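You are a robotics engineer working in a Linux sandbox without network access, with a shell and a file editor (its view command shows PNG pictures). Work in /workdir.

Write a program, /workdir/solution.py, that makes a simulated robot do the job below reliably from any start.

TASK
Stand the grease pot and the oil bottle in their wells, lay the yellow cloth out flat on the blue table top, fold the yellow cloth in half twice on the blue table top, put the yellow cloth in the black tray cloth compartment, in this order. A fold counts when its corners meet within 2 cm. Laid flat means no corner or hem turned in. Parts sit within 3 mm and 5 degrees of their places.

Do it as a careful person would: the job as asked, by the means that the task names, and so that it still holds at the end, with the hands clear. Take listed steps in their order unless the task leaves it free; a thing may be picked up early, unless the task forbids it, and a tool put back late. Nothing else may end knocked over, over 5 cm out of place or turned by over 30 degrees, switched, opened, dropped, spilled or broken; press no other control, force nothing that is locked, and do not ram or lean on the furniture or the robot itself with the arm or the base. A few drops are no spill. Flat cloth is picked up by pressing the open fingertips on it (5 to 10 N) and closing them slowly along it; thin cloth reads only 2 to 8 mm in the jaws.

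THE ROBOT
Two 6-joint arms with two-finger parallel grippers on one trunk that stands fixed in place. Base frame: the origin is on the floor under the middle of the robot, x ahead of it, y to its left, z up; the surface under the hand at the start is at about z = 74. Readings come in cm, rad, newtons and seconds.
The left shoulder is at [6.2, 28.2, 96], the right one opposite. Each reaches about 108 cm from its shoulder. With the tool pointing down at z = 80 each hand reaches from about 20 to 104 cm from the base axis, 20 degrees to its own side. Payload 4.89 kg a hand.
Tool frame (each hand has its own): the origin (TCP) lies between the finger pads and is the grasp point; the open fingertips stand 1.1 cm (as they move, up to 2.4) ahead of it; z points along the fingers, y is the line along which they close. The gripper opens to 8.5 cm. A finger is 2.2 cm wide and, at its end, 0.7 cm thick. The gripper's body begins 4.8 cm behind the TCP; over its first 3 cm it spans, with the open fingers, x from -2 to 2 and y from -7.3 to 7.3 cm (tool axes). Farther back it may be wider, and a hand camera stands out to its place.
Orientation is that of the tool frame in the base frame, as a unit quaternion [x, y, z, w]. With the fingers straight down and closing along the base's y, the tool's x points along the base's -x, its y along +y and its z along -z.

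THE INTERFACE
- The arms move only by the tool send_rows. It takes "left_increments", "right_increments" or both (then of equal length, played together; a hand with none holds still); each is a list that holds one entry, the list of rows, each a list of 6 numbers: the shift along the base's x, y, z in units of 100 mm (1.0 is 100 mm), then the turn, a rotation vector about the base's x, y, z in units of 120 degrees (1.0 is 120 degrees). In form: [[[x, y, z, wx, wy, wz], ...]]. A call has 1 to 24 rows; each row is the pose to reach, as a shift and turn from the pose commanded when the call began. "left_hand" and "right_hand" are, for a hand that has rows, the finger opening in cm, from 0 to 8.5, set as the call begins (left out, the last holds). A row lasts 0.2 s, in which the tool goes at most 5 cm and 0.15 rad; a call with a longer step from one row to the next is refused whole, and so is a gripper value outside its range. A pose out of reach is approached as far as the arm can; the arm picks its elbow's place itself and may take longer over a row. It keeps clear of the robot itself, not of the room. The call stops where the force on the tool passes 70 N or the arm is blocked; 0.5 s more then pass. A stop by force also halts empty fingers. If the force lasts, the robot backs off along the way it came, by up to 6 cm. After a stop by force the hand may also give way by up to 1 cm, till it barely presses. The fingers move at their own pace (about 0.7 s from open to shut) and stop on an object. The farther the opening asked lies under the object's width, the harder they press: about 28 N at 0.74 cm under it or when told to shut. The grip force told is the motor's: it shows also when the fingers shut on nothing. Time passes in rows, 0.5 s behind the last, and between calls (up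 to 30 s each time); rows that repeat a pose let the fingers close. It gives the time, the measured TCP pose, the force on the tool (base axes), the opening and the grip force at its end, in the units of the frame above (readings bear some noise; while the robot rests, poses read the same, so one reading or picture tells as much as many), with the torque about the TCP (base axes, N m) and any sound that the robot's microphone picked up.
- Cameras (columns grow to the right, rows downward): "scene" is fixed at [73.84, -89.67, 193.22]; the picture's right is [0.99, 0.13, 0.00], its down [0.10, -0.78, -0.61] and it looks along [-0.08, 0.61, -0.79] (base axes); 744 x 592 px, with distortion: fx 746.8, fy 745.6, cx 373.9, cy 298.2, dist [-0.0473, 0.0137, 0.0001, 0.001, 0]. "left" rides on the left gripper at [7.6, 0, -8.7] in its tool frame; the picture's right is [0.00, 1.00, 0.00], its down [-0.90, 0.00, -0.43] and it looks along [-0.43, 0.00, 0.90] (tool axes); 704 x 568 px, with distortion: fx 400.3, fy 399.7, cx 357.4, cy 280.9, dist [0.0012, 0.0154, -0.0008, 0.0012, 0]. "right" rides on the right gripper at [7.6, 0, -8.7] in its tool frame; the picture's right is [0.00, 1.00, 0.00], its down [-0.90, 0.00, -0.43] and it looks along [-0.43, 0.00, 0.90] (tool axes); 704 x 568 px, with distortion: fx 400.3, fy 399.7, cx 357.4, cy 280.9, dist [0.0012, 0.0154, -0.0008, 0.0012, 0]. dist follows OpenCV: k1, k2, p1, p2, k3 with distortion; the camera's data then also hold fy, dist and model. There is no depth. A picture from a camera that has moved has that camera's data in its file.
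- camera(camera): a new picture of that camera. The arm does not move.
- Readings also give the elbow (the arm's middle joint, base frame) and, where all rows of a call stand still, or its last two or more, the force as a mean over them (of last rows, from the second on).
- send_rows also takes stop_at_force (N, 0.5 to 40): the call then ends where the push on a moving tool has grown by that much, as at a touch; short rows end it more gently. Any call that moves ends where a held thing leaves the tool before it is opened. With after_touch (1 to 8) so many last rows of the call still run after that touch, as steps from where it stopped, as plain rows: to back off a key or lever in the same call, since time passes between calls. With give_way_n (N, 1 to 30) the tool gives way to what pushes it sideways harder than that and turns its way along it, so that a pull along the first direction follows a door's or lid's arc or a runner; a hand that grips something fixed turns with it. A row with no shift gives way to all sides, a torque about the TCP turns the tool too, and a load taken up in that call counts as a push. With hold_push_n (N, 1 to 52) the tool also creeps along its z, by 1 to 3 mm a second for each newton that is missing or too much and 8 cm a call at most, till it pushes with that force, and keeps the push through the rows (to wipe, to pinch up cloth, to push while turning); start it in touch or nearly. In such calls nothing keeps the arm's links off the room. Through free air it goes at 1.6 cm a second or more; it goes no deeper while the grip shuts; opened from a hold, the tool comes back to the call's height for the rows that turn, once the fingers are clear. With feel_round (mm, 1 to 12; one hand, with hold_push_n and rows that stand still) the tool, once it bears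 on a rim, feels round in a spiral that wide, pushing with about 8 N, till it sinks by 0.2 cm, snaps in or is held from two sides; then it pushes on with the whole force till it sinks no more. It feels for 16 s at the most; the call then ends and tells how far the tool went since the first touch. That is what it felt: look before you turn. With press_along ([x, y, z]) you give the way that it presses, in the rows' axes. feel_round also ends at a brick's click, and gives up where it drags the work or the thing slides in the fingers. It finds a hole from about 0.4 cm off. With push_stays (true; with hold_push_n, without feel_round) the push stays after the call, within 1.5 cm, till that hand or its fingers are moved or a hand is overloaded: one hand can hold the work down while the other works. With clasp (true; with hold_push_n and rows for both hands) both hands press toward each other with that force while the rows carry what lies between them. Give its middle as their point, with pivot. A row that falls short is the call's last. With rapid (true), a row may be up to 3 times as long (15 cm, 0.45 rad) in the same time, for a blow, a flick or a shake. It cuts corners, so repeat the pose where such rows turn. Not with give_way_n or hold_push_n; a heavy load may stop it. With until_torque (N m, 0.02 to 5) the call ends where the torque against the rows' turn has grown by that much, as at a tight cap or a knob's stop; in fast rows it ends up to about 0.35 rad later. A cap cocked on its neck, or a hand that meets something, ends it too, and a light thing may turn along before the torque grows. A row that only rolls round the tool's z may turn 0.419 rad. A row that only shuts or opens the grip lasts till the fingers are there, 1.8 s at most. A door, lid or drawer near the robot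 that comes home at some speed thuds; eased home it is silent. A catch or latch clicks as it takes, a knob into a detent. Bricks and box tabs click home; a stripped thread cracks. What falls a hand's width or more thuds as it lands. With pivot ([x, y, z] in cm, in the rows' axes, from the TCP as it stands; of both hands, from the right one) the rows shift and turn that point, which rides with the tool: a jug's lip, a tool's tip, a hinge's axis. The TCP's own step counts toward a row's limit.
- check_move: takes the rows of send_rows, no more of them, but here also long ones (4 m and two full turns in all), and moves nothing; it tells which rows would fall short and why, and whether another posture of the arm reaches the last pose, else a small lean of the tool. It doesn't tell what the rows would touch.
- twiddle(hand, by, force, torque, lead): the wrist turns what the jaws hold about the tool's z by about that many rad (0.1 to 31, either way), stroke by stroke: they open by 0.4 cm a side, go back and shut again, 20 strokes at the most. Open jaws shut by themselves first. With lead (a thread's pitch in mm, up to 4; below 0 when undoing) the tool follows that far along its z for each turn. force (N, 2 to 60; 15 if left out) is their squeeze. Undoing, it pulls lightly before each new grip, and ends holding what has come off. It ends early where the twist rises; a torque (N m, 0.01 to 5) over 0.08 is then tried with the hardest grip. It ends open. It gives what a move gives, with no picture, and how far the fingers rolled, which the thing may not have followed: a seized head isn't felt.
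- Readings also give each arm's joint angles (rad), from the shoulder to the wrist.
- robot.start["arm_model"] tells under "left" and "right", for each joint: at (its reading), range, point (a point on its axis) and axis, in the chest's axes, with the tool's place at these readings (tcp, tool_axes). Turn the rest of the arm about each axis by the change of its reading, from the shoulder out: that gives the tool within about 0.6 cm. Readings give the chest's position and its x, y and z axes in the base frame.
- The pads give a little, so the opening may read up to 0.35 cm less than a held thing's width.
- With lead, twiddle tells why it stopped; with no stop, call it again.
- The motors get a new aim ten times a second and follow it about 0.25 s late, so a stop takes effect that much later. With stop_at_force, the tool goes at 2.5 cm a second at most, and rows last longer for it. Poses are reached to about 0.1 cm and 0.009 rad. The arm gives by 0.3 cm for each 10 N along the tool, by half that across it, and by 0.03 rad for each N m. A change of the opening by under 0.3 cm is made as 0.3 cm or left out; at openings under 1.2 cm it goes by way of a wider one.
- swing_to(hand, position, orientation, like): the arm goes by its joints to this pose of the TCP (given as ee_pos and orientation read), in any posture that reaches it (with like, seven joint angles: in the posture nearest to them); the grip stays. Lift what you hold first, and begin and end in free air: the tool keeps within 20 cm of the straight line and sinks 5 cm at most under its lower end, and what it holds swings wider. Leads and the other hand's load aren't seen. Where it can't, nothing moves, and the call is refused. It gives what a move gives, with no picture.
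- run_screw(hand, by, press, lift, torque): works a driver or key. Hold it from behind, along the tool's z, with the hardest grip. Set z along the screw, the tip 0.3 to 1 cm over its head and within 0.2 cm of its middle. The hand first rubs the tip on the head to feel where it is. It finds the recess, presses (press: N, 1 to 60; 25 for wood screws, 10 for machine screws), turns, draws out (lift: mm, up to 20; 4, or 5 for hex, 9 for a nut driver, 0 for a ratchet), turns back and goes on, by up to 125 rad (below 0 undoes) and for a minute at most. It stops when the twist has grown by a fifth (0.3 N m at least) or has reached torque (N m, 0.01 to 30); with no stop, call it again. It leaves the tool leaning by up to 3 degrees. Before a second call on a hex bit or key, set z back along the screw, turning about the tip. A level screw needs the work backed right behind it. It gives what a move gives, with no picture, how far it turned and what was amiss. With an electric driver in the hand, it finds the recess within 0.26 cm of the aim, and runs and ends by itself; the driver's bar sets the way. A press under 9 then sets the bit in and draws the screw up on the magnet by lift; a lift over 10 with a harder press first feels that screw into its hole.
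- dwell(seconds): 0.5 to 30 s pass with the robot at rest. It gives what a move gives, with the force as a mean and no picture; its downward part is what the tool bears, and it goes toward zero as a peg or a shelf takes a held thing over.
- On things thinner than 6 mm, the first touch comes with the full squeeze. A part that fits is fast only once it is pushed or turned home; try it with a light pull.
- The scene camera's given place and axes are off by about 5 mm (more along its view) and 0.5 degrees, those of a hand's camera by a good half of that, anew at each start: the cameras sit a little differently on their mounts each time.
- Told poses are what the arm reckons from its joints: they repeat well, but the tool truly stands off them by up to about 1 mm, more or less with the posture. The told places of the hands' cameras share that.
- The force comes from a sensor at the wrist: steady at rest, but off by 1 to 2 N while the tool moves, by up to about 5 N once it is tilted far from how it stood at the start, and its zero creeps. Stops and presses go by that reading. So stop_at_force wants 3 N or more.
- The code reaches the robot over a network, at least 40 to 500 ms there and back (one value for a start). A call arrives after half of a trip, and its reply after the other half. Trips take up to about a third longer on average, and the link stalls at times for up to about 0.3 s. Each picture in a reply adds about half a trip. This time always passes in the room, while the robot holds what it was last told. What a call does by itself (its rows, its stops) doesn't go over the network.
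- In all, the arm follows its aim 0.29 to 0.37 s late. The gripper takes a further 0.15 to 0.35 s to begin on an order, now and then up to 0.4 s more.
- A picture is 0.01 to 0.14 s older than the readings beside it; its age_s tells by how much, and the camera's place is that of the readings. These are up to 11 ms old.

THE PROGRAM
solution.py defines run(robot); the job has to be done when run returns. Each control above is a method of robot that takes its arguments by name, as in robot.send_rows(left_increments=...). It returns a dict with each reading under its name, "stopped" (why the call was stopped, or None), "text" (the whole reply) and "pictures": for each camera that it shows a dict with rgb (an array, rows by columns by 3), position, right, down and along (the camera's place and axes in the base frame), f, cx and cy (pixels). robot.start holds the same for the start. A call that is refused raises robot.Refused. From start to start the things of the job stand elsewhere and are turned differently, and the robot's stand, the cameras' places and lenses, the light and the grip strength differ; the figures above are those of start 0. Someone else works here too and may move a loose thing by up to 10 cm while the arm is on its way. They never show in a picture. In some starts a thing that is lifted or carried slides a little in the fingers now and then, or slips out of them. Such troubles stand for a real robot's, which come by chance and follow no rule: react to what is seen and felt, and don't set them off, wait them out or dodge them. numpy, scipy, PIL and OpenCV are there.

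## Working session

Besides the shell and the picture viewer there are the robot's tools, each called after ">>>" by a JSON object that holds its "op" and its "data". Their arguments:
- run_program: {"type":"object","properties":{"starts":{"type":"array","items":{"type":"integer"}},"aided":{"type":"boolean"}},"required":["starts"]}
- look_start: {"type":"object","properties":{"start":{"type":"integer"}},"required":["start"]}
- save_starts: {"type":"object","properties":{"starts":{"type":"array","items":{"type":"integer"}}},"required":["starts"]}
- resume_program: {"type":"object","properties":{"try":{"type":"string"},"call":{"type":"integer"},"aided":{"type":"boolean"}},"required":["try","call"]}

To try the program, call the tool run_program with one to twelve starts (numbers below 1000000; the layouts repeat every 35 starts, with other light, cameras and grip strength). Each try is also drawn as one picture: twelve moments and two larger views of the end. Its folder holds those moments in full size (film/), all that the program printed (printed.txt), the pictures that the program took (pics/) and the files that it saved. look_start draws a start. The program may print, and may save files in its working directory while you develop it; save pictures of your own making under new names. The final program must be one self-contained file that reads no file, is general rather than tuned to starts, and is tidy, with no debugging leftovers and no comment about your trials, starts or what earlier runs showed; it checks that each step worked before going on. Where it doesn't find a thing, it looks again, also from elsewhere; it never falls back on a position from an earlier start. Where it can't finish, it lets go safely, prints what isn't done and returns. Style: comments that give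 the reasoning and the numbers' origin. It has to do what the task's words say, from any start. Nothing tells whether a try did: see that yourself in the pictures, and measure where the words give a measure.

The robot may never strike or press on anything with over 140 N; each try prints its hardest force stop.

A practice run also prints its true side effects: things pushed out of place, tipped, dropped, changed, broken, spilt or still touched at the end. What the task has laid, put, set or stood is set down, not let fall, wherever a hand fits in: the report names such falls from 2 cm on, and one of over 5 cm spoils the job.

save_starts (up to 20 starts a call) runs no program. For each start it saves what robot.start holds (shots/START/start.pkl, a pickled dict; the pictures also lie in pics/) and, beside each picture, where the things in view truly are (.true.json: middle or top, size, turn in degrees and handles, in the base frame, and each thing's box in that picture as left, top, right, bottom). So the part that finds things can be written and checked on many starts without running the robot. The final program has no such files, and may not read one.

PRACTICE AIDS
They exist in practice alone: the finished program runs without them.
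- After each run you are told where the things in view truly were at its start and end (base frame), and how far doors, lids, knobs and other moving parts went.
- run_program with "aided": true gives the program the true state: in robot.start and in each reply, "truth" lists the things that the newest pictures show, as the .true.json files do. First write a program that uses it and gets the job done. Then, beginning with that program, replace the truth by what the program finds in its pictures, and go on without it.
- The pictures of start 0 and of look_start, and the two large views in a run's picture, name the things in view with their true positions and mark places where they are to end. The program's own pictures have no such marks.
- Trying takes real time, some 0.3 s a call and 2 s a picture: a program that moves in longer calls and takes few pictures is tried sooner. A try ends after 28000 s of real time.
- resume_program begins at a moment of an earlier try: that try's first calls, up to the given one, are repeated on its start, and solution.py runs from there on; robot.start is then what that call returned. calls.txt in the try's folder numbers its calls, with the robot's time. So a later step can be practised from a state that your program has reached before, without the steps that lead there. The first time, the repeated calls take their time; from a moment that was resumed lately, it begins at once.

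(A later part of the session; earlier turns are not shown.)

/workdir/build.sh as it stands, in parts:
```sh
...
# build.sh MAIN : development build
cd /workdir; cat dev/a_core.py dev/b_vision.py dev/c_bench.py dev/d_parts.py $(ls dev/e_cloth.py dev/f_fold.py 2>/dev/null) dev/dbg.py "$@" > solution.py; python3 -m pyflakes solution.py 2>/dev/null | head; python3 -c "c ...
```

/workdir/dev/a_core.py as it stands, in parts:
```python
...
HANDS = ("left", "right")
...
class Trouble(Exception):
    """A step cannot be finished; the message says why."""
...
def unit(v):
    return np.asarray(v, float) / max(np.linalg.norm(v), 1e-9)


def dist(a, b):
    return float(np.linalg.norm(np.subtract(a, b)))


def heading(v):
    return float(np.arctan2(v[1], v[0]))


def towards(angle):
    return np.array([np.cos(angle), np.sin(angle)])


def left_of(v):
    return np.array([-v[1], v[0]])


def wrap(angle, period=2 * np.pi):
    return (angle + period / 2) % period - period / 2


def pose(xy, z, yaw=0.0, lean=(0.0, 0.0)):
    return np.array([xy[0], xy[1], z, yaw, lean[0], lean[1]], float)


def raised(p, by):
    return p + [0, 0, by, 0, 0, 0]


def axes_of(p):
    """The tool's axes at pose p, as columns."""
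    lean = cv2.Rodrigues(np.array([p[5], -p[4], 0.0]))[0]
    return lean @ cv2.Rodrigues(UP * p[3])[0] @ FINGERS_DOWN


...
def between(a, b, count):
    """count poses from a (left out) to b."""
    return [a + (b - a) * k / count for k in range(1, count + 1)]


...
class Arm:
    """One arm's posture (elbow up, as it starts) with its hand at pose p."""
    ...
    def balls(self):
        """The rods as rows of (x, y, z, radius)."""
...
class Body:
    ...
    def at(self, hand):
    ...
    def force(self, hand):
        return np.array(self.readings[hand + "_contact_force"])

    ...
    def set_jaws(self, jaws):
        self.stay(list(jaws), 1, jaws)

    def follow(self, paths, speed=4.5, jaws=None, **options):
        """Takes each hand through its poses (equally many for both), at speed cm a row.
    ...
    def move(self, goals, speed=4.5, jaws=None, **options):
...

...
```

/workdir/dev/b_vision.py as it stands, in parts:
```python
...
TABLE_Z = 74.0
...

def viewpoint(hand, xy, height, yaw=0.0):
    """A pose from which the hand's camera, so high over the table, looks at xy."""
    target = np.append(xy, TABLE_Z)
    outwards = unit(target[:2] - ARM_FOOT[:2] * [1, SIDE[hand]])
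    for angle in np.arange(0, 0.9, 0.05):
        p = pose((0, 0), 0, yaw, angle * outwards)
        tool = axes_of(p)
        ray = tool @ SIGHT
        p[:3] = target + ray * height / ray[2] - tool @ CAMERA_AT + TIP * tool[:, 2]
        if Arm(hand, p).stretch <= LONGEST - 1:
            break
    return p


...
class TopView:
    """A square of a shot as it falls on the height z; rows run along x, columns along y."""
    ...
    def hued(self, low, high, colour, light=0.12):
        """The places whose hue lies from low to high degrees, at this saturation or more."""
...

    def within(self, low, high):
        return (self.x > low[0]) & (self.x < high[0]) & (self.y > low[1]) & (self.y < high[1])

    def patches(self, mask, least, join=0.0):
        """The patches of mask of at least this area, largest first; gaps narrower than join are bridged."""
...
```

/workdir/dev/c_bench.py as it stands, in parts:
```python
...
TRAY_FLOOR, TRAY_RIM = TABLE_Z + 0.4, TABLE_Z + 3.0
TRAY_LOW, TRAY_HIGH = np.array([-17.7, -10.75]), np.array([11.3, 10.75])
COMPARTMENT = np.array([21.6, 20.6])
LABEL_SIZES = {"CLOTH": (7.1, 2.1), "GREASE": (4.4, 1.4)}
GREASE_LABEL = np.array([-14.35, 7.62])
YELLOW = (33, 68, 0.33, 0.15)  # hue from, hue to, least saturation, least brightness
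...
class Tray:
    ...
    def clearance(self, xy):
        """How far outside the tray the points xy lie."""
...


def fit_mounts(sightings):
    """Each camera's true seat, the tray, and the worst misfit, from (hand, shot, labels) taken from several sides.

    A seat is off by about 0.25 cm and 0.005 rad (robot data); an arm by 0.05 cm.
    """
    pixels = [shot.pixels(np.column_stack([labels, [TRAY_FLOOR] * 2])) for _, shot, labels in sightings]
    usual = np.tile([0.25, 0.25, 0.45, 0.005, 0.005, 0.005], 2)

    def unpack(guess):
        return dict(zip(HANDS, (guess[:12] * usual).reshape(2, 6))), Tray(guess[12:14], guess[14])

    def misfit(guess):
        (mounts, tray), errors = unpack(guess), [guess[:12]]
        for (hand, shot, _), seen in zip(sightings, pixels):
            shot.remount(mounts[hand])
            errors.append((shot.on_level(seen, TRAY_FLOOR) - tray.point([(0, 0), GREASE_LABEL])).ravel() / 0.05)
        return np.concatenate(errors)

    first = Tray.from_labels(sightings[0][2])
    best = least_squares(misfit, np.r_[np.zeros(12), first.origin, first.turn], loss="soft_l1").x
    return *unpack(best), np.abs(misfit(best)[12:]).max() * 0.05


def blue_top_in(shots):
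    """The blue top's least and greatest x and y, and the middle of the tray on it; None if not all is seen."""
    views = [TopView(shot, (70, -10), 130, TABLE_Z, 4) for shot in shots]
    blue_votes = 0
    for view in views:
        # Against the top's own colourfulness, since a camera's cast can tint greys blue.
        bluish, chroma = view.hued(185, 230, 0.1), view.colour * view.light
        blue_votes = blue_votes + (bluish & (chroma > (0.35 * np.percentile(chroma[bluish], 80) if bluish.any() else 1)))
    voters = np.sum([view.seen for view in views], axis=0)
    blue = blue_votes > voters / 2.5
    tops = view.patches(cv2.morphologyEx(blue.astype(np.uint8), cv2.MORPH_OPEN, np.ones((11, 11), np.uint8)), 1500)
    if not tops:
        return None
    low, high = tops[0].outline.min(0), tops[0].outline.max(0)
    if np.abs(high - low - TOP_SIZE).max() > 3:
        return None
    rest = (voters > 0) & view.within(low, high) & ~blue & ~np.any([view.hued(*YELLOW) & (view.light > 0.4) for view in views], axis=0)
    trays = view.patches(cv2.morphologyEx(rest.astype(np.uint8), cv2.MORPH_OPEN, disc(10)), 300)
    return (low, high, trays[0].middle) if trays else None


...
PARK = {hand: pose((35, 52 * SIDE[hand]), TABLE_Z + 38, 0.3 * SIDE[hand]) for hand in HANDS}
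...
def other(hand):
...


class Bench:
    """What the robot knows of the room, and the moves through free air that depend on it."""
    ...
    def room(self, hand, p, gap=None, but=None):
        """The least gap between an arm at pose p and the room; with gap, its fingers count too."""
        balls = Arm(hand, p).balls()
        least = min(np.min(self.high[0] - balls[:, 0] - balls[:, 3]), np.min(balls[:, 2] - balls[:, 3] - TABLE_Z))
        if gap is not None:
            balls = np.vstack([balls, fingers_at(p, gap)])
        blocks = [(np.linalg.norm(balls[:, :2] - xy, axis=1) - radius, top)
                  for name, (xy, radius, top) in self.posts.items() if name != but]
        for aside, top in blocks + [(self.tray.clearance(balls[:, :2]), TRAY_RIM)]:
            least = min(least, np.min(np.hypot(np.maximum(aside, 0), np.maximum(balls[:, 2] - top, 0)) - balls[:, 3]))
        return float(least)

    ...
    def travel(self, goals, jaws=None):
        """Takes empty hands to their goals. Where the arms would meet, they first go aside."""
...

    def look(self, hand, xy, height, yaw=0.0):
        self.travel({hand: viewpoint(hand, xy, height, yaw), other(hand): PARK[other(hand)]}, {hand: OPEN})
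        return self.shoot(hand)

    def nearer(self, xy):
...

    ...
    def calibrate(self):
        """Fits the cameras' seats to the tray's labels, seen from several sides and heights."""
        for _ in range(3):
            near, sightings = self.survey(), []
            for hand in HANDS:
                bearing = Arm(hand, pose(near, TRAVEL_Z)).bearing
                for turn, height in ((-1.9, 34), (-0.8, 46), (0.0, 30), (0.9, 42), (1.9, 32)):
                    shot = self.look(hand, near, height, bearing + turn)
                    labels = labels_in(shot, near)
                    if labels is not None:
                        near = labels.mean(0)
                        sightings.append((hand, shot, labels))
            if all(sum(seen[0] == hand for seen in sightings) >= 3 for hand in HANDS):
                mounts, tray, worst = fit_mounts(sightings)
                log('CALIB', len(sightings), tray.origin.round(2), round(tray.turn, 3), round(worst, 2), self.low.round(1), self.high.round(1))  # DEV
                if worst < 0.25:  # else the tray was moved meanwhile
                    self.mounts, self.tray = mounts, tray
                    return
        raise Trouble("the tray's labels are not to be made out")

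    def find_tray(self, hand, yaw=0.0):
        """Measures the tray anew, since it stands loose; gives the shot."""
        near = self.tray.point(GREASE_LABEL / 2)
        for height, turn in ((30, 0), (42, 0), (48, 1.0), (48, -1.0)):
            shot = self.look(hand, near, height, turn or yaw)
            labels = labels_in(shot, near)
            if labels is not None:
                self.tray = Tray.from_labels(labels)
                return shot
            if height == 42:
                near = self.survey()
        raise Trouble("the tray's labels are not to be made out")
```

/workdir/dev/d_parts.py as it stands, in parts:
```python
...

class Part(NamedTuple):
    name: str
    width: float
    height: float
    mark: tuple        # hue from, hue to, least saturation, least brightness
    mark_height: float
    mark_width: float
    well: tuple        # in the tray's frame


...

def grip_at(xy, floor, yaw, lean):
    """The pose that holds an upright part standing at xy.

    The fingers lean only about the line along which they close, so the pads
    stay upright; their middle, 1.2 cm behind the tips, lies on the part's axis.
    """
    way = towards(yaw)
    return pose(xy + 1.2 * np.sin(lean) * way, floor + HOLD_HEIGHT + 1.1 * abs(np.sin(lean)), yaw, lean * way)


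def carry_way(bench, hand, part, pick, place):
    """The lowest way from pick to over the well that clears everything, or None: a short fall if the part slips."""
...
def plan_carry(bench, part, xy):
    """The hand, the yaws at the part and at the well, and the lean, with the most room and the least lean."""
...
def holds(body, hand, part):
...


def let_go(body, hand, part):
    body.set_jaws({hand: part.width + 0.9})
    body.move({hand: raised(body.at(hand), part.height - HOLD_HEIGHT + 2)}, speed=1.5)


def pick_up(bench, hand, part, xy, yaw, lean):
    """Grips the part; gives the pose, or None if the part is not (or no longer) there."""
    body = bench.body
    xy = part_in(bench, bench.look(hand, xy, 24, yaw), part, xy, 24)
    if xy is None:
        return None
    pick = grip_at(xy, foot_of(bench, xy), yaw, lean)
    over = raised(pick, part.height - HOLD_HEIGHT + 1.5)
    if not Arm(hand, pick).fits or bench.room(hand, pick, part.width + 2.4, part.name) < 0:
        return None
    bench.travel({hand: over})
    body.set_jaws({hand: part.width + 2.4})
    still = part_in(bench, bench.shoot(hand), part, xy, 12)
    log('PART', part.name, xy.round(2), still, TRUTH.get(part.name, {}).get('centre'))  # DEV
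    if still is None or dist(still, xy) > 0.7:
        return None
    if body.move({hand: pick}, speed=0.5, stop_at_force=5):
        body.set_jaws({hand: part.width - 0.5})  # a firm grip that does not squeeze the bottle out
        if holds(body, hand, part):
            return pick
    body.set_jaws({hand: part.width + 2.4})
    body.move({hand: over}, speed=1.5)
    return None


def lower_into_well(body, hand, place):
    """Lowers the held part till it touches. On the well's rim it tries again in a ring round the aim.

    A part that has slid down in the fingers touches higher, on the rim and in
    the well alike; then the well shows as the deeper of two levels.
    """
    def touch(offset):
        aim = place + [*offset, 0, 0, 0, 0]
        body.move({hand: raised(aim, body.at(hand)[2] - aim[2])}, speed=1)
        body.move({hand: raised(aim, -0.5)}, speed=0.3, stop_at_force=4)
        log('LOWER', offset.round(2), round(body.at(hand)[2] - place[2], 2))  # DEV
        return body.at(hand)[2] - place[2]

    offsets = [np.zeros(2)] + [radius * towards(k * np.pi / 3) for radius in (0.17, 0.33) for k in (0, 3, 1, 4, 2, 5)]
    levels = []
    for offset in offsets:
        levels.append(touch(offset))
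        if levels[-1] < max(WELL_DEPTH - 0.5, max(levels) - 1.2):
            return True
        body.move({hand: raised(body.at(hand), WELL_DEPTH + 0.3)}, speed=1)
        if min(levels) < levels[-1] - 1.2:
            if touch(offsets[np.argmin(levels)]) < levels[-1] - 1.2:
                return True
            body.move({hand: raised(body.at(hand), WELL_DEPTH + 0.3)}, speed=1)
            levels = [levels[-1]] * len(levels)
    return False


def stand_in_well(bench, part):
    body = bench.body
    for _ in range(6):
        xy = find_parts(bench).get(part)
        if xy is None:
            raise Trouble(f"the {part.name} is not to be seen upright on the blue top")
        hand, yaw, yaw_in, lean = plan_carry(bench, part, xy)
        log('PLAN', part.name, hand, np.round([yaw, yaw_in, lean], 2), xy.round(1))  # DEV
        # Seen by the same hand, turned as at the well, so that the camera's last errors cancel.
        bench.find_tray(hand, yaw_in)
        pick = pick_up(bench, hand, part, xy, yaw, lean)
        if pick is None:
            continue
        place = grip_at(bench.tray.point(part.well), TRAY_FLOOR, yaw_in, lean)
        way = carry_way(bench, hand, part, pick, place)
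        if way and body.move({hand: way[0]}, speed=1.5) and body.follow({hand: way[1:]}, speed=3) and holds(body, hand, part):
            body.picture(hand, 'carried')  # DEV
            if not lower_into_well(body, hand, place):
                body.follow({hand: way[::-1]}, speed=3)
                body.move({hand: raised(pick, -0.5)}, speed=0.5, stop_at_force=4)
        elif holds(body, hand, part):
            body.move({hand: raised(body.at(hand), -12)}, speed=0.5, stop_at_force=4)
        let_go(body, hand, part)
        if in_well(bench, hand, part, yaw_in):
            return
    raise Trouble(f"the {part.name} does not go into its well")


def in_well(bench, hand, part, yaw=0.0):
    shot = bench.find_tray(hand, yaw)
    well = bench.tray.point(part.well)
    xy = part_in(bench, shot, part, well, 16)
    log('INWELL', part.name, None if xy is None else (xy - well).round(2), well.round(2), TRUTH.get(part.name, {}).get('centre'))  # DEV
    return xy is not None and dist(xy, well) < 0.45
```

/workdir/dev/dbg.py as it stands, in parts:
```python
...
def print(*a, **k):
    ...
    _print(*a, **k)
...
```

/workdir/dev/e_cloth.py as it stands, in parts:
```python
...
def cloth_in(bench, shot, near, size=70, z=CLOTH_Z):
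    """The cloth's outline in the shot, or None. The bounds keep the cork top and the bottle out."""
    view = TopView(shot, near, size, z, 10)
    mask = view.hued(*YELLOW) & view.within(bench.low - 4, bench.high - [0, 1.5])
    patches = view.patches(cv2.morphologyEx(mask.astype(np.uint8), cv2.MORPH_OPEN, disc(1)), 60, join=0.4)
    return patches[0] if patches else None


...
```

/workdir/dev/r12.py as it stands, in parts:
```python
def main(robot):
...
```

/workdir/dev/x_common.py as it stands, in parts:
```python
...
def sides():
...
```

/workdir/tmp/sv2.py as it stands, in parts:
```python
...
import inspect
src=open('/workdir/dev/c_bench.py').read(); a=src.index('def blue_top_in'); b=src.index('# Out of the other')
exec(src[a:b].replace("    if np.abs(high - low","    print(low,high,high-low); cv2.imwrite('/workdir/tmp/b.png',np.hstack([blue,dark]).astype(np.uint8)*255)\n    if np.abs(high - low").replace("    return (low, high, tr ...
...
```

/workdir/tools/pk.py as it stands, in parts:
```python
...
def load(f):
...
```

```bash
cd /workdir; mkdir -p dev/bak052; cp dev/[a-f]_*.py dev/bak052/; python3 - <<'E'
import re
p='dev/b_vision.py'; s=open(p).read()
s=s.replace('''def viewpoint(hand, xy, height, yaw=0.0):
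    """A pose from which the hand's camera, so high over the table, looks at xy."""''','''def viewpoint(hand, xy, height, yaw=0.0, slant=(0.0, 0.0)):
    """A pose from which the hand's camera, so high over the table, looks at xy; slant is a lean of the hand."""''')
s=s.replace("p = pose((0, 0), 0, yaw, angle * outwards)","p = pose((0, 0), 0, yaw, slant + angle * outwards)")
s=s.replace('''    def within(self, low, high):''','''    def yellow(self):
        """The cloth's colour, which pales where the picture is over-exposed."""
        return self.hued(33, 68, 0.33, 0.15) | self.hued(42, 80, 0.13, 0.85)

    def within(self, low, high):''')
open(p,'w').write(s)

p='dev/c_bench.py'; s=open(p).read()
a=s.index('LABEL_SIZES'); b=s.index('def fit_mounts')
s=s[:a]+'''

class Label(NamedTuple):
    place: tuple
    length: float
    width: float


CLOTH_LABEL = Label((0.0, 0.0), 7.05, 2.05)
GREASE_LABEL = Label((-14.35, 7.62), 4.45, 1.5)
OIL_LABEL = Label((-14.33, -8.26), 2.95, 1.6)


class Tray:
    def __init__(self, origin, turn):
        self.origin, self.turn = origin, turn
        self.axes = np.array([towards(turn), left_of(towards(turn))])

    @classmethod
    def from_labels(cls, places, middles):
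        """The second label, next to the wells, gives the place; both give the turn."""
        turn = wrap(heading(middles[1] - middles[0]) - heading(places[1] - places[0]))
        return cls(middles[1] - cls(np.zeros(2), turn).point(places[1]), turn)

    def point(self, xy):
        return self.origin + np.asarray(xy) @ self.axes

    def local(self, xy):
        return (np.asarray(xy) - self.origin) @ self.axes.T

    def outside(self, xy):
        """How far outside the tray the points xy lie."""
        return np.max(np.maximum(TRAY_LOW - self.local(xy), self.local(xy) - TRAY_HIGH), axis=-1)

    def inside(self, xy):
        """How far inside the cloth compartment they lie."""
        return np.min(COMPARTMENT / 2 - np.abs(self.local(xy)), axis=-1)


def labels_in(shot, near, size=44):
    """Two labels that the shot shows in full: their places on the tray and their middles. None without two."""
    view = TopView(shot, near, size, TRAY_FLOOR, 16)
    ground = cv2.morphologyEx(cv2.blur(view.light, (5, 5)), cv2.MORPH_OPEN, np.ones((53, 53), np.uint8))
    slips = [slip for contrast in (1.6, 2.2)  # glare on the tray passes the first
             for slip in view.patches(view.seen & (view.colour < 0.3) & (view.light > contrast * ground), 3, join=0.3)]

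    def like(label):
        """Till the camera's seat is known, lengths may be off by 4 in 100."""
        return [slip for slip in slips if slip.whole and abs(slip.width - label.width) < 0.25
                and abs(slip.length - label.length) < 0.15 + 0.04 * label.length]

    for labels in ((CLOTH_LABEL, GREASE_LABEL), (OIL_LABEL, GREASE_LABEL), (CLOTH_LABEL, OIL_LABEL)):
        places = np.array([label.place for label in labels])
        for pair in itertools.product(*map(like, labels)):
            middles = np.array([slip.box.mean(0) for slip in pair])
            along = Tray.from_labels(places, middles).axes[0]
            crosswise = all(np.ptp(slip.box @ along) < slip.width + 0.5 for slip in pair)
            if crosswise and abs(dist(*middles) / dist(*places) - 1) < 0.06:
                return places, middles
    return None


'''+s[b:]
s=s.replace('''from (hand, shot, labels) taken from several sides.''','''from labels seen from several sides.''')
s=s.replace('''np.column_stack([labels, [TRAY_FLOOR] * 2])) for _, shot, labels in sightings]''','''np.column_stack([middles, [TRAY_FLOOR] * 2])) for _, shot, (_, middles) in sightings]''')
s=s.replace("for (hand, shot, _), seen in zip","for (hand, shot, (places, _)), seen in zip").replace("tray.point([(0, 0), GREASE_LABEL])","tray.point(places)")
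s=s.replace("Tray.from_labels(sightings[0][2])","Tray.from_labels(*sightings[0][2])")
s=s.replace("""    rest = (voters > 0) & view.within(low, high) & ~blue & ~np.any([view.hued(*YELLOW) & (view.light > 0.4) for view in views], axis=0)
""","""    cloth = np.any([view.yellow() & (view.light > 0.4) for view in views], axis=0)
    rest = (voters > 0) & view.within(low, high) & ~blue & ~cloth
""")
s=s.replace("""        for aside, top in blocks + [(self.tray.clearance(balls[:, :2]), TRAY_RIM)]:""","""        walls = np.maximum(self.tray.outside(balls[:, :2]), self.tray.inside(balls[:, :2]))
        for aside, top in blocks + [(walls, TRAY_RIM)]:""")
s=s.replace("""    def look(self, hand, xy, height, yaw=0.0):
        self.travel({hand: viewpoint(hand, xy, height, yaw),""","""    def look(self, hand, xy, height, yaw=0.0, slant=(0.0, 0.0)):
        self.travel({hand: viewpoint(hand, xy, height, yaw, slant),""")
s=s.replace("near = labels.mean(0)","near = Tray.from_labels(*labels).point(TRAY_AIM)")
s=s.replace("near = self.tray.point(GREASE_LABEL / 2)","near = self.tray.point(TRAY_AIM)").replace("self.tray = Tray.from_labels(labels)","self.tray = Tray.from_labels(*labels)")
s=s.replace("COMPARTMENT = np.array([21.6, 20.6])\n","COMPARTMENT = np.array([21.6, 20.6])\nTRAY_AIM = (-7.2, 3.8)  # where a camera looks to see the labels\n")
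open(p,'w').write(s)

p='dev/d_parts.py'; s=open(p).read()
a=s.index('class Part('); b=s.index('def grip_at')
s=s[:a]+'''GREEN = (95, 165, 0.17, 0.15)  # hue from, hue to, least saturation, least brightness
RED = (340, 374, 0.45, 0.12)
AMBER = (25, 60, 0.45, 0.2)


class Part(NamedTuple):
    name: str
    width: float
    height: float
    mark: tuple
    mark_height: float
    mark_width: float
    well: tuple   # in the tray's frame
    bands: tuple  # of each colour on its side: (from, to, width), from the foot up


POT = Part("grease pot", 4.2, 5.4, GREEN, 5.0, 4.25, (-14.35, 1.78),
           ((GREEN, ((0.8, 3.4, 4.2), (4.2, 5.4, 4.2))),))
BOTTLE = Part("oil bottle", 3.0, 8.4, RED, 6.85, 1.5, (-14.35, -4.02),
              ((RED, ((6.0, 7.3, 1.5),)), (AMBER, ((0.0, 2.2, 3.0), (4.9, 5.7, 2.6)))))
PARTS = (POT, BOTTLE)
WELL_DEPTH = 1.9
HOLD_HEIGHT = 3.0  # fingertips over a part's foot: they clear the tray's 2.6 cm walls


def foot_of(bench, xy):
    return TRAY_FLOOR if bench.tray.outside(xy) < 0 else TABLE_Z


def marks_in(bench, shot, part, near, size, z):
    """The patches over the blue top that have the colour of the part's mark."""
    view = TopView(shot, near, size, z, min(500 / size, 25))
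    return [mark for mark in view.patches(view.hued(*part.mark), 1) if mark.whole and mark.length < 8
            and np.all(mark.middle > bench.low - 1) and np.all(mark.middle < bench.high + 1)]


def part_in(bench, shot, part, near, size):
    """Where the shot shows the part upright, or None."""
    found = [mark for floor in (TABLE_Z, TRAY_FLOOR) for mark in marks_in(bench, shot, part, near, size, floor + part.mark_height)
             if abs(mark.width - part.mark_width) < 0.5 and foot_of(bench, mark.middle) == floor]
    if not found:
        return None
    xy = max(found, key=lambda mark: mark.area).middle
    bench.posts[part.name] = xy, part.width / 2, TRAY_FLOOR + part.height
    return xy


def find_part(bench, wanted):
    """The part's rough place, from one view over the blue top after another. The other part is noted on the way."""
    places, hints, middle = {}, [], (bench.low + bench.high) / 2
    for offset, yaw in (((0, 18), 0), ((-14, 20), 0), ((14, 14), 0.5), ((0, -14), 0), ((-12, 0), -0.8), ((14, -12), 0)):
        shot = bench.look(bench.nearer(middle + offset), middle + offset, 52, yaw)
        hints += marks_in(bench, shot, wanted, middle + offset, 80, TABLE_Z + wanted.width / 2)
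        for part in PARTS:
            xy = part_in(bench, shot, part, middle + offset, 80)
            if xy is not None:
                places.setdefault(part, xy)
        if len(places) == len(PARTS):
            break
    if wanted not in places and not hints:
        raise Trouble(f"the {wanted.name} is not to be seen on the blue top")
    return places[wanted] if wanted in places else max(hints, key=lambda mark: mark.area).middle


def lying_in(bench, shot, part, near):
    """The middle of the part and the way from its foot to its top, if its bands show lying down in the shot."""
    view = TopView(shot, near, 24, foot_of(bench, near) + part.width / 2, 6)
    offsets = np.dstack(np.mgrid[-32:33, -32:33]) / view.scale
    best = 0.5, None  # a perfect match scores 1
    for angle in np.arange(0, 2 * np.pi, 0.05):
        along, aside = offsets @ towards(angle) + part.height / 2, np.abs(offsets @ left_of(towards(angle)))
        around = (along > -0.6) & (along < part.height + 0.6) & (aside < part.width / 2 + 0.6)
        score = 0
        for colour, bands in part.bands:
            banded = np.any([(along > low) & (along < high) & (aside < width / 2) for low, high, width in bands], axis=0)
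            pattern = banded / banded.sum() - (around & ~banded) / (around & ~banded).sum()
            score = score + cv2.filter2D(view.hued(*colour).astype(float), -1, pattern) / len(part.bands)
        if score.max() > best[0]:
            best = score.max(), (view.origin + np.divide(divmod(score.argmax(), len(score)), view.scale), towards(angle))
    log('LYING', part.name, round(best[0], 2), best[1], TRUTH.get(part.name))  # DEV
    return best[1]


def lies_down(bench, part, near):
    """As lying_in. Seen at a slant an upright part looks like a lying one, so two views have to agree."""
    hand = bench.nearer(near)
    first, second = (lying_in(bench, bench.look(hand, near, 30, yaw), part, near) for yaw in (-1.3, 1.3))
    if first is None or second is None or dist(first[0], second[0]) > 1.0 or dist(first[1], second[1]) > 0.25:
        return None
    return (first[0] + second[0]) / 2, unit(first[1] + second[1])


'''+s[b:]
a=s.index('def stand_in_well')
s=s[:a]+'''def plan_standing_up(bench, part, middle, upwards):
    """The hand and its poses that take a lying part and stand it in the empty cloth compartment, beside the label.

    The fingers lean towards the foot as they grip. A quarter turn about the line
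    along which they close stands the part up and leaves them leaning the other way.
    """
    floor, spot, plans = foot_of(bench, middle), bench.tray.point((5, 0)), []
    held = middle + (HOLD_HEIGHT - part.height / 2) * upwards
    for hand, half_turns, lean, aside in itertools.product(HANDS, (-1, 0, 1), (0.3, 0.5, 0.7, 0.9), (0, -0.8, 0.8, -1.6, 1.6)):
        tips = max(0.3 + 1.1 * np.sin(lean), part.width / 2 - 1)
        past = (part.width / 2 - tips) / np.cos(lean)  # the tips, beyond the part's axis
        pick = pose(held - past * np.sin(lean) * upwards + aside * left_of(upwards), floor + tips,
                    heading(upwards) + half_turns * np.pi, -lean * upwards)
        if not Arm(hand, pick).fits or bench.room(hand, pick, part.width + 2.4, part.name) < -0.4:
            continue
        for swing, lift in itertools.product(np.arange(-3, 3.1, 0.5), (7.5, 13.5)):
            rest, way = np.pi / 2 - lean, towards(heading(upwards) + swing)
            place = pose(spot + past * np.sin(rest) * way, TRAY_FLOOR + HOLD_HEIGHT - past * np.cos(rest), pick[3] + swing, rest * way)
            plans.append((abs(lean - 0.7) + 2 * abs(aside) + 0.1 * abs(swing) + lift / 3, hand, pick, place, lift))
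    for _, hand, pick, place, lift in sorted(plans, key=lambda plan: plan[0]):
        ends = [raised(p, TABLE_Z + lift - p[2]) for p in (pick, place)]
        way = [ends[0], *between(*ends, 10), place]
        posts = [xy for name, (xy, _, _) in bench.posts.items() if name != part.name and lift < 13]
        if all(Arm(hand, p).fits and bench.room(hand, p, part.width, part.name) > 0.3
               and all(dist(p[:2], xy) > part.height for xy in posts) for p in way):
            return hand, pick, way
    raise Trouble(f"the {part.name} has fallen over where it cannot be taken")


def stand_up(bench, part, middle, upwards):
    body = bench.body
    bench.posts.pop(part.name, None)
    hand, pick, way = plan_standing_up(bench, part, middle, upwards)
    log('STANDUP', hand, pick.round(2), way[-1].round(2))  # DEV
    bench.travel({hand: way[0], other(hand): PARK[other(hand)]}, {hand: part.width + 2.4})
    body.move({hand: pick}, speed=0.5, stop_at_force=5)
    body.set_jaws({hand: part.width - 0.5})
    if holds(body, hand, part) and body.follow({hand: way[:-1]}, speed=2):
        body.move({hand: raised(way[-1], -1)}, speed=0.5, stop_at_force=4)
    set_down(body, hand, part)


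def set_down(body, hand, part):
    """Lowers the part, if it is still held, till it touches, and lets go."""
    if holds(body, hand, part) and body.force(hand)[2] < 1.5:
        body.move({hand: raised(body.at(hand), TABLE_Z + 1 - body.at(hand)[2])}, speed=0.5, stop_at_force=4)
    let_go(body, hand, part)


def stand_in_well(bench, part):
    body = bench.body
    for attempt in range(10):
        xy = find_part(bench, part)
        lying = lies_down(bench, part, xy) if attempt else None
        if lying:
            stand_up(bench, part, *lying)
            continue
        hand, yaw, yaw_in, lean = plan_carry(bench, part, xy)
        log('PLAN', part.name, hand, np.round([yaw, yaw_in, lean], 2), xy.round(1))  # DEV
        # Seen by the same hand, turned as at the well, so that the camera's last errors cancel.
        bench.find_tray(hand, yaw_in)
        pick = pick_up(bench, hand, part, xy, yaw, lean)
        if pick is None:
            continue
        place = grip_at(bench.tray.point(part.well), TRAY_FLOOR, yaw_in, lean)
        way = carry_way(bench, hand, part, pick, place)
        if way and body.move({hand: way[0]}, speed=1.5) and body.follow({hand: way[1:]}, speed=3) and holds(body, hand, part):
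            if lower_into_well(body, hand, place):
                let_go(body, hand, part)
                if in_well(bench, hand, part, yaw_in):
                    return
                continue
            body.follow({hand: way[::-1]}, speed=3)
        set_down(body, hand, part)
    raise Trouble(f"the {part.name} does not go into its well")


'''+s[s.index('def in_well'):]
s=s.replace('''    if holds(body, hand, part) and body.follow({hand: way[:-1]}, speed=2):
        body.move({hand: raised(way[-1], -1)}, speed=0.5, stop_at_force=4)
    set_down''','''    if holds(body, hand, part):
        body.follow({hand: way[:-1]}, speed=2)
    set_down''').replace("if holds(body, hand, part) and body.force(hand)[2] < 1.5:","if holds(body, hand, part):")
s=s.replace('''    body.move({hand: raised(body.at(hand), part.height - HOLD_HEIGHT + 2)}, speed=1.5)''','''    backwards = np.r_[-axes_of(body.at(hand))[:, 2], 0, 0, 0]
    body.follow({hand: [raised(body.at(hand) + 3 * backwards, up) for up in (0, part.height - HOLD_HEIGHT)]}, speed=1.5)''')
s=s.replace("for radius in (0.17, 0.33) for k in (0, 3, 1, 4, 2, 5)]","for radius in (0.17, 0.34, 0.52) for k in (0, 3, 1, 4, 2, 5)]")
s=s.replace("[radius * towards(k * np.pi / 3) for","[radius * towards(k * np.pi / 3 + 3 * radius) for")
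open(p,'w').write(s)
E
sed -i 's/view.hued(\*YELLOW)/view.yellow()/' dev/e_cloth.py dev/f_fold.py; grep -n "clearance(" dev/[a-f]_*.py | grep -v "def \|map(" 
cat >> tools/off.py <<'E'
TRUTH={}; DEV={}
def log(*a):
    if os.environ.get('V'): print('   ',*a)
def own_offsets(*a): return ''
def nearest_own(x): return None
def cloth_truth(): return None
def bench_of(f):
    d=load(f); b=Bench(None); b.low,b.high=d['bench']['low'],d['bench']['high']; t=d['bench']['tray']; b.tray=t and Tray(t['origin'],t['turn']); return b
E
cat > tmp/v7.py <<'E'
exec(open('/workdir/tools/off.py').read())
import collections,time
C=collections.Counter(); E=collections.defaultdict(list)
for f in sorted(glob.glob('runs/052_*/p*_calibrate-main.pkl')+glob.glob('runs/052_*/p*find_tray*.pkl')):
    if 'survey' in f: continue
    s=shot(f)
    if 'black tray' not in s.truth: continue
    t=s.truth['black tray']; L=labels_in(s,np.array(t['centre'][:2])); key=None if L is None else tuple(L[0][:,1])
    C[key]+=1
    if L is None: print('none',f)
    elif 'find_tray' in f: E[key].append([*(Tray.from_labels(*L).point((-3.2,0))-t['centre'][:2]),Tray.from_labels(*L).turn])
print(C)
for k,v in E.items(): print(k,np.mean(v,0),np.abs(v).max(0))
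os.environ['V']='1'
for r,part,fs in (('706',BOTTLE,sorted(glob.glob('runs/052_start706/p*.pkl'))[-6:]),('733',POT,sorted(glob.glob('runs/052_start733/p*.pkl'))[-6:]),('733',BOTTLE,sorted(glob.glob('runs/052_start733/p*.pkl'))[-6:-3]),('733',POT,sorted(glob.glob('runs/052_start733/p*pick_up*.pkl'))[:3])):
  for f in fs:
    s=shot(f); t=s.truth.get(part.name); b=bench_of(f); t0=time.time()
    if t: print(t['centre'],t['tilt'],[ (m.middle.round(1).tolist(),round(m.area)) for m in marks_in(b,s,part,np.array(t['centre'][:2]),80,76)],end=''); L=lying_in(b,s,part,np.array(t['centre'][:2])+[1,2])
  if t['tilt']>45 and L: t0=time.time(); h,p,w=plan_standing_up(b,part,*L); print(h,p,w[-1],time.time()-t0)
E
python3 tmp/v7.py 2>&1 | cut -c1-200
```

```text
dev/e_cloth.py:268:                and clearance(*self.grips.values()) > 1 and passable(bench, self.down(29)) and passable(bench, self.up()))
Counter({(np.float64(0.0), np.float64(7.62)): 211})
(np.float64(0.0), np.float64(7.62)) [-0.01  0.01 -0.  ] [0.29 0.3  0.01]
[49.7, 33.5, 75.9] 90 [([47.8, 35.8], 2)]    LYING oil bottle 0.83 (array([49.53, 33.83]), array([-0.63,  0.78])) None
[49.7, 33.5, 75.9] 90 [([47.8, 35.9], 2)]    LYING oil bottle 0.83 (array([49.37, 33.83]), array([-0.59,  0.81])) None
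[49.7, 33.5, 75.9] 90 [([47.9, 35.7], 2)]    LYING oil bottle 0.78 (array([49.53, 33.67]), array([-0.63,  0.78])) None
[49.7, 33.5, 75.9] 90 [([47.8, 35.6], 2)]    LYING oil bottle 0.76 (array([49.53, 33.5 ]), array([-0.63,  0.78])) None
[49.7, 33.5, 75.9] 90 [([47.8, 35.7], 2)]    LYING oil bottle 0.8 (array([49.53, 33.5 ]), array([-0.59,  0.81])) None
[49.7, 33.5, 75.9] 90 [([47.8, 35.7], 2)]    LYING oil bottle 0.83 (array([49.37, 33.67]), array([-0.59,  0.81])) None
left [50.29 32.4  75.23 -0.94  0.29 -0.4 ] [51.19 27.59 77.03 -0.94 -0.63  0.87] 0.03187966346740723
[96.5, 7.8, 76.1] 89 [([97.2, 8.0], 5), ([99.3, 6.0], 4)]    LYING grease pot 0.57 (array([97.5,  7.3]), array([ 0.78, -0.63])) None
[96.5, 7.8, 76.1] 89 [([97.6, 7.9], 5), ([99.6, 5.8], 4)]    LYING grease pot 0.5 (array([98.  ,  7.13]), array([ 0.71, -0.71])) None
[96.5, 7.8, 76.1] 89 [([97.0, 8.2], 5), ([99.0, 6.1], 4)]    LYING grease pot 0.64 (array([97.33,  7.47]), array([ 0.74, -0.67])) None
[96.5, 7.8, 76.1] 89 [([96.3, 8.2], 8), ([98.6, 6.5], 5)]    LYING grease pot 0.66 (array([97. ,  7.8]), array([ 0.71, -0.71])) None
[96.5, 7.8, 76.1] 89 [([97.1, 8.2], 5)]    LYING grease pot 0.58 (array([97.33,  7.47]), array([ 0.74, -0.67])) None
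[96.5, 7.8, 76.1] 89 [([96.2, 8.2], 9), ([98.4, 6.6], 5)]    LYING grease pot 0.72 (array([96.67,  7.8 ]), array([ 0.78, -0.63])) None
Traceback (most recent call last):
  File "/workdir/tmp/v7.py", line 19, in <module>
    if t['tilt']>45 and L: t0=time.time(); h,p,w=plan_standing_up(b,part,*L); print(h,p,w[-1],time.time()-t0)
                                                 ~~~~~~~~~~~~~~~~^^^^^^^^^^^
  File "d_parts", line 235, in plan_standing_up
Trouble: the grease pot has fallen over where it cannot be taken
```

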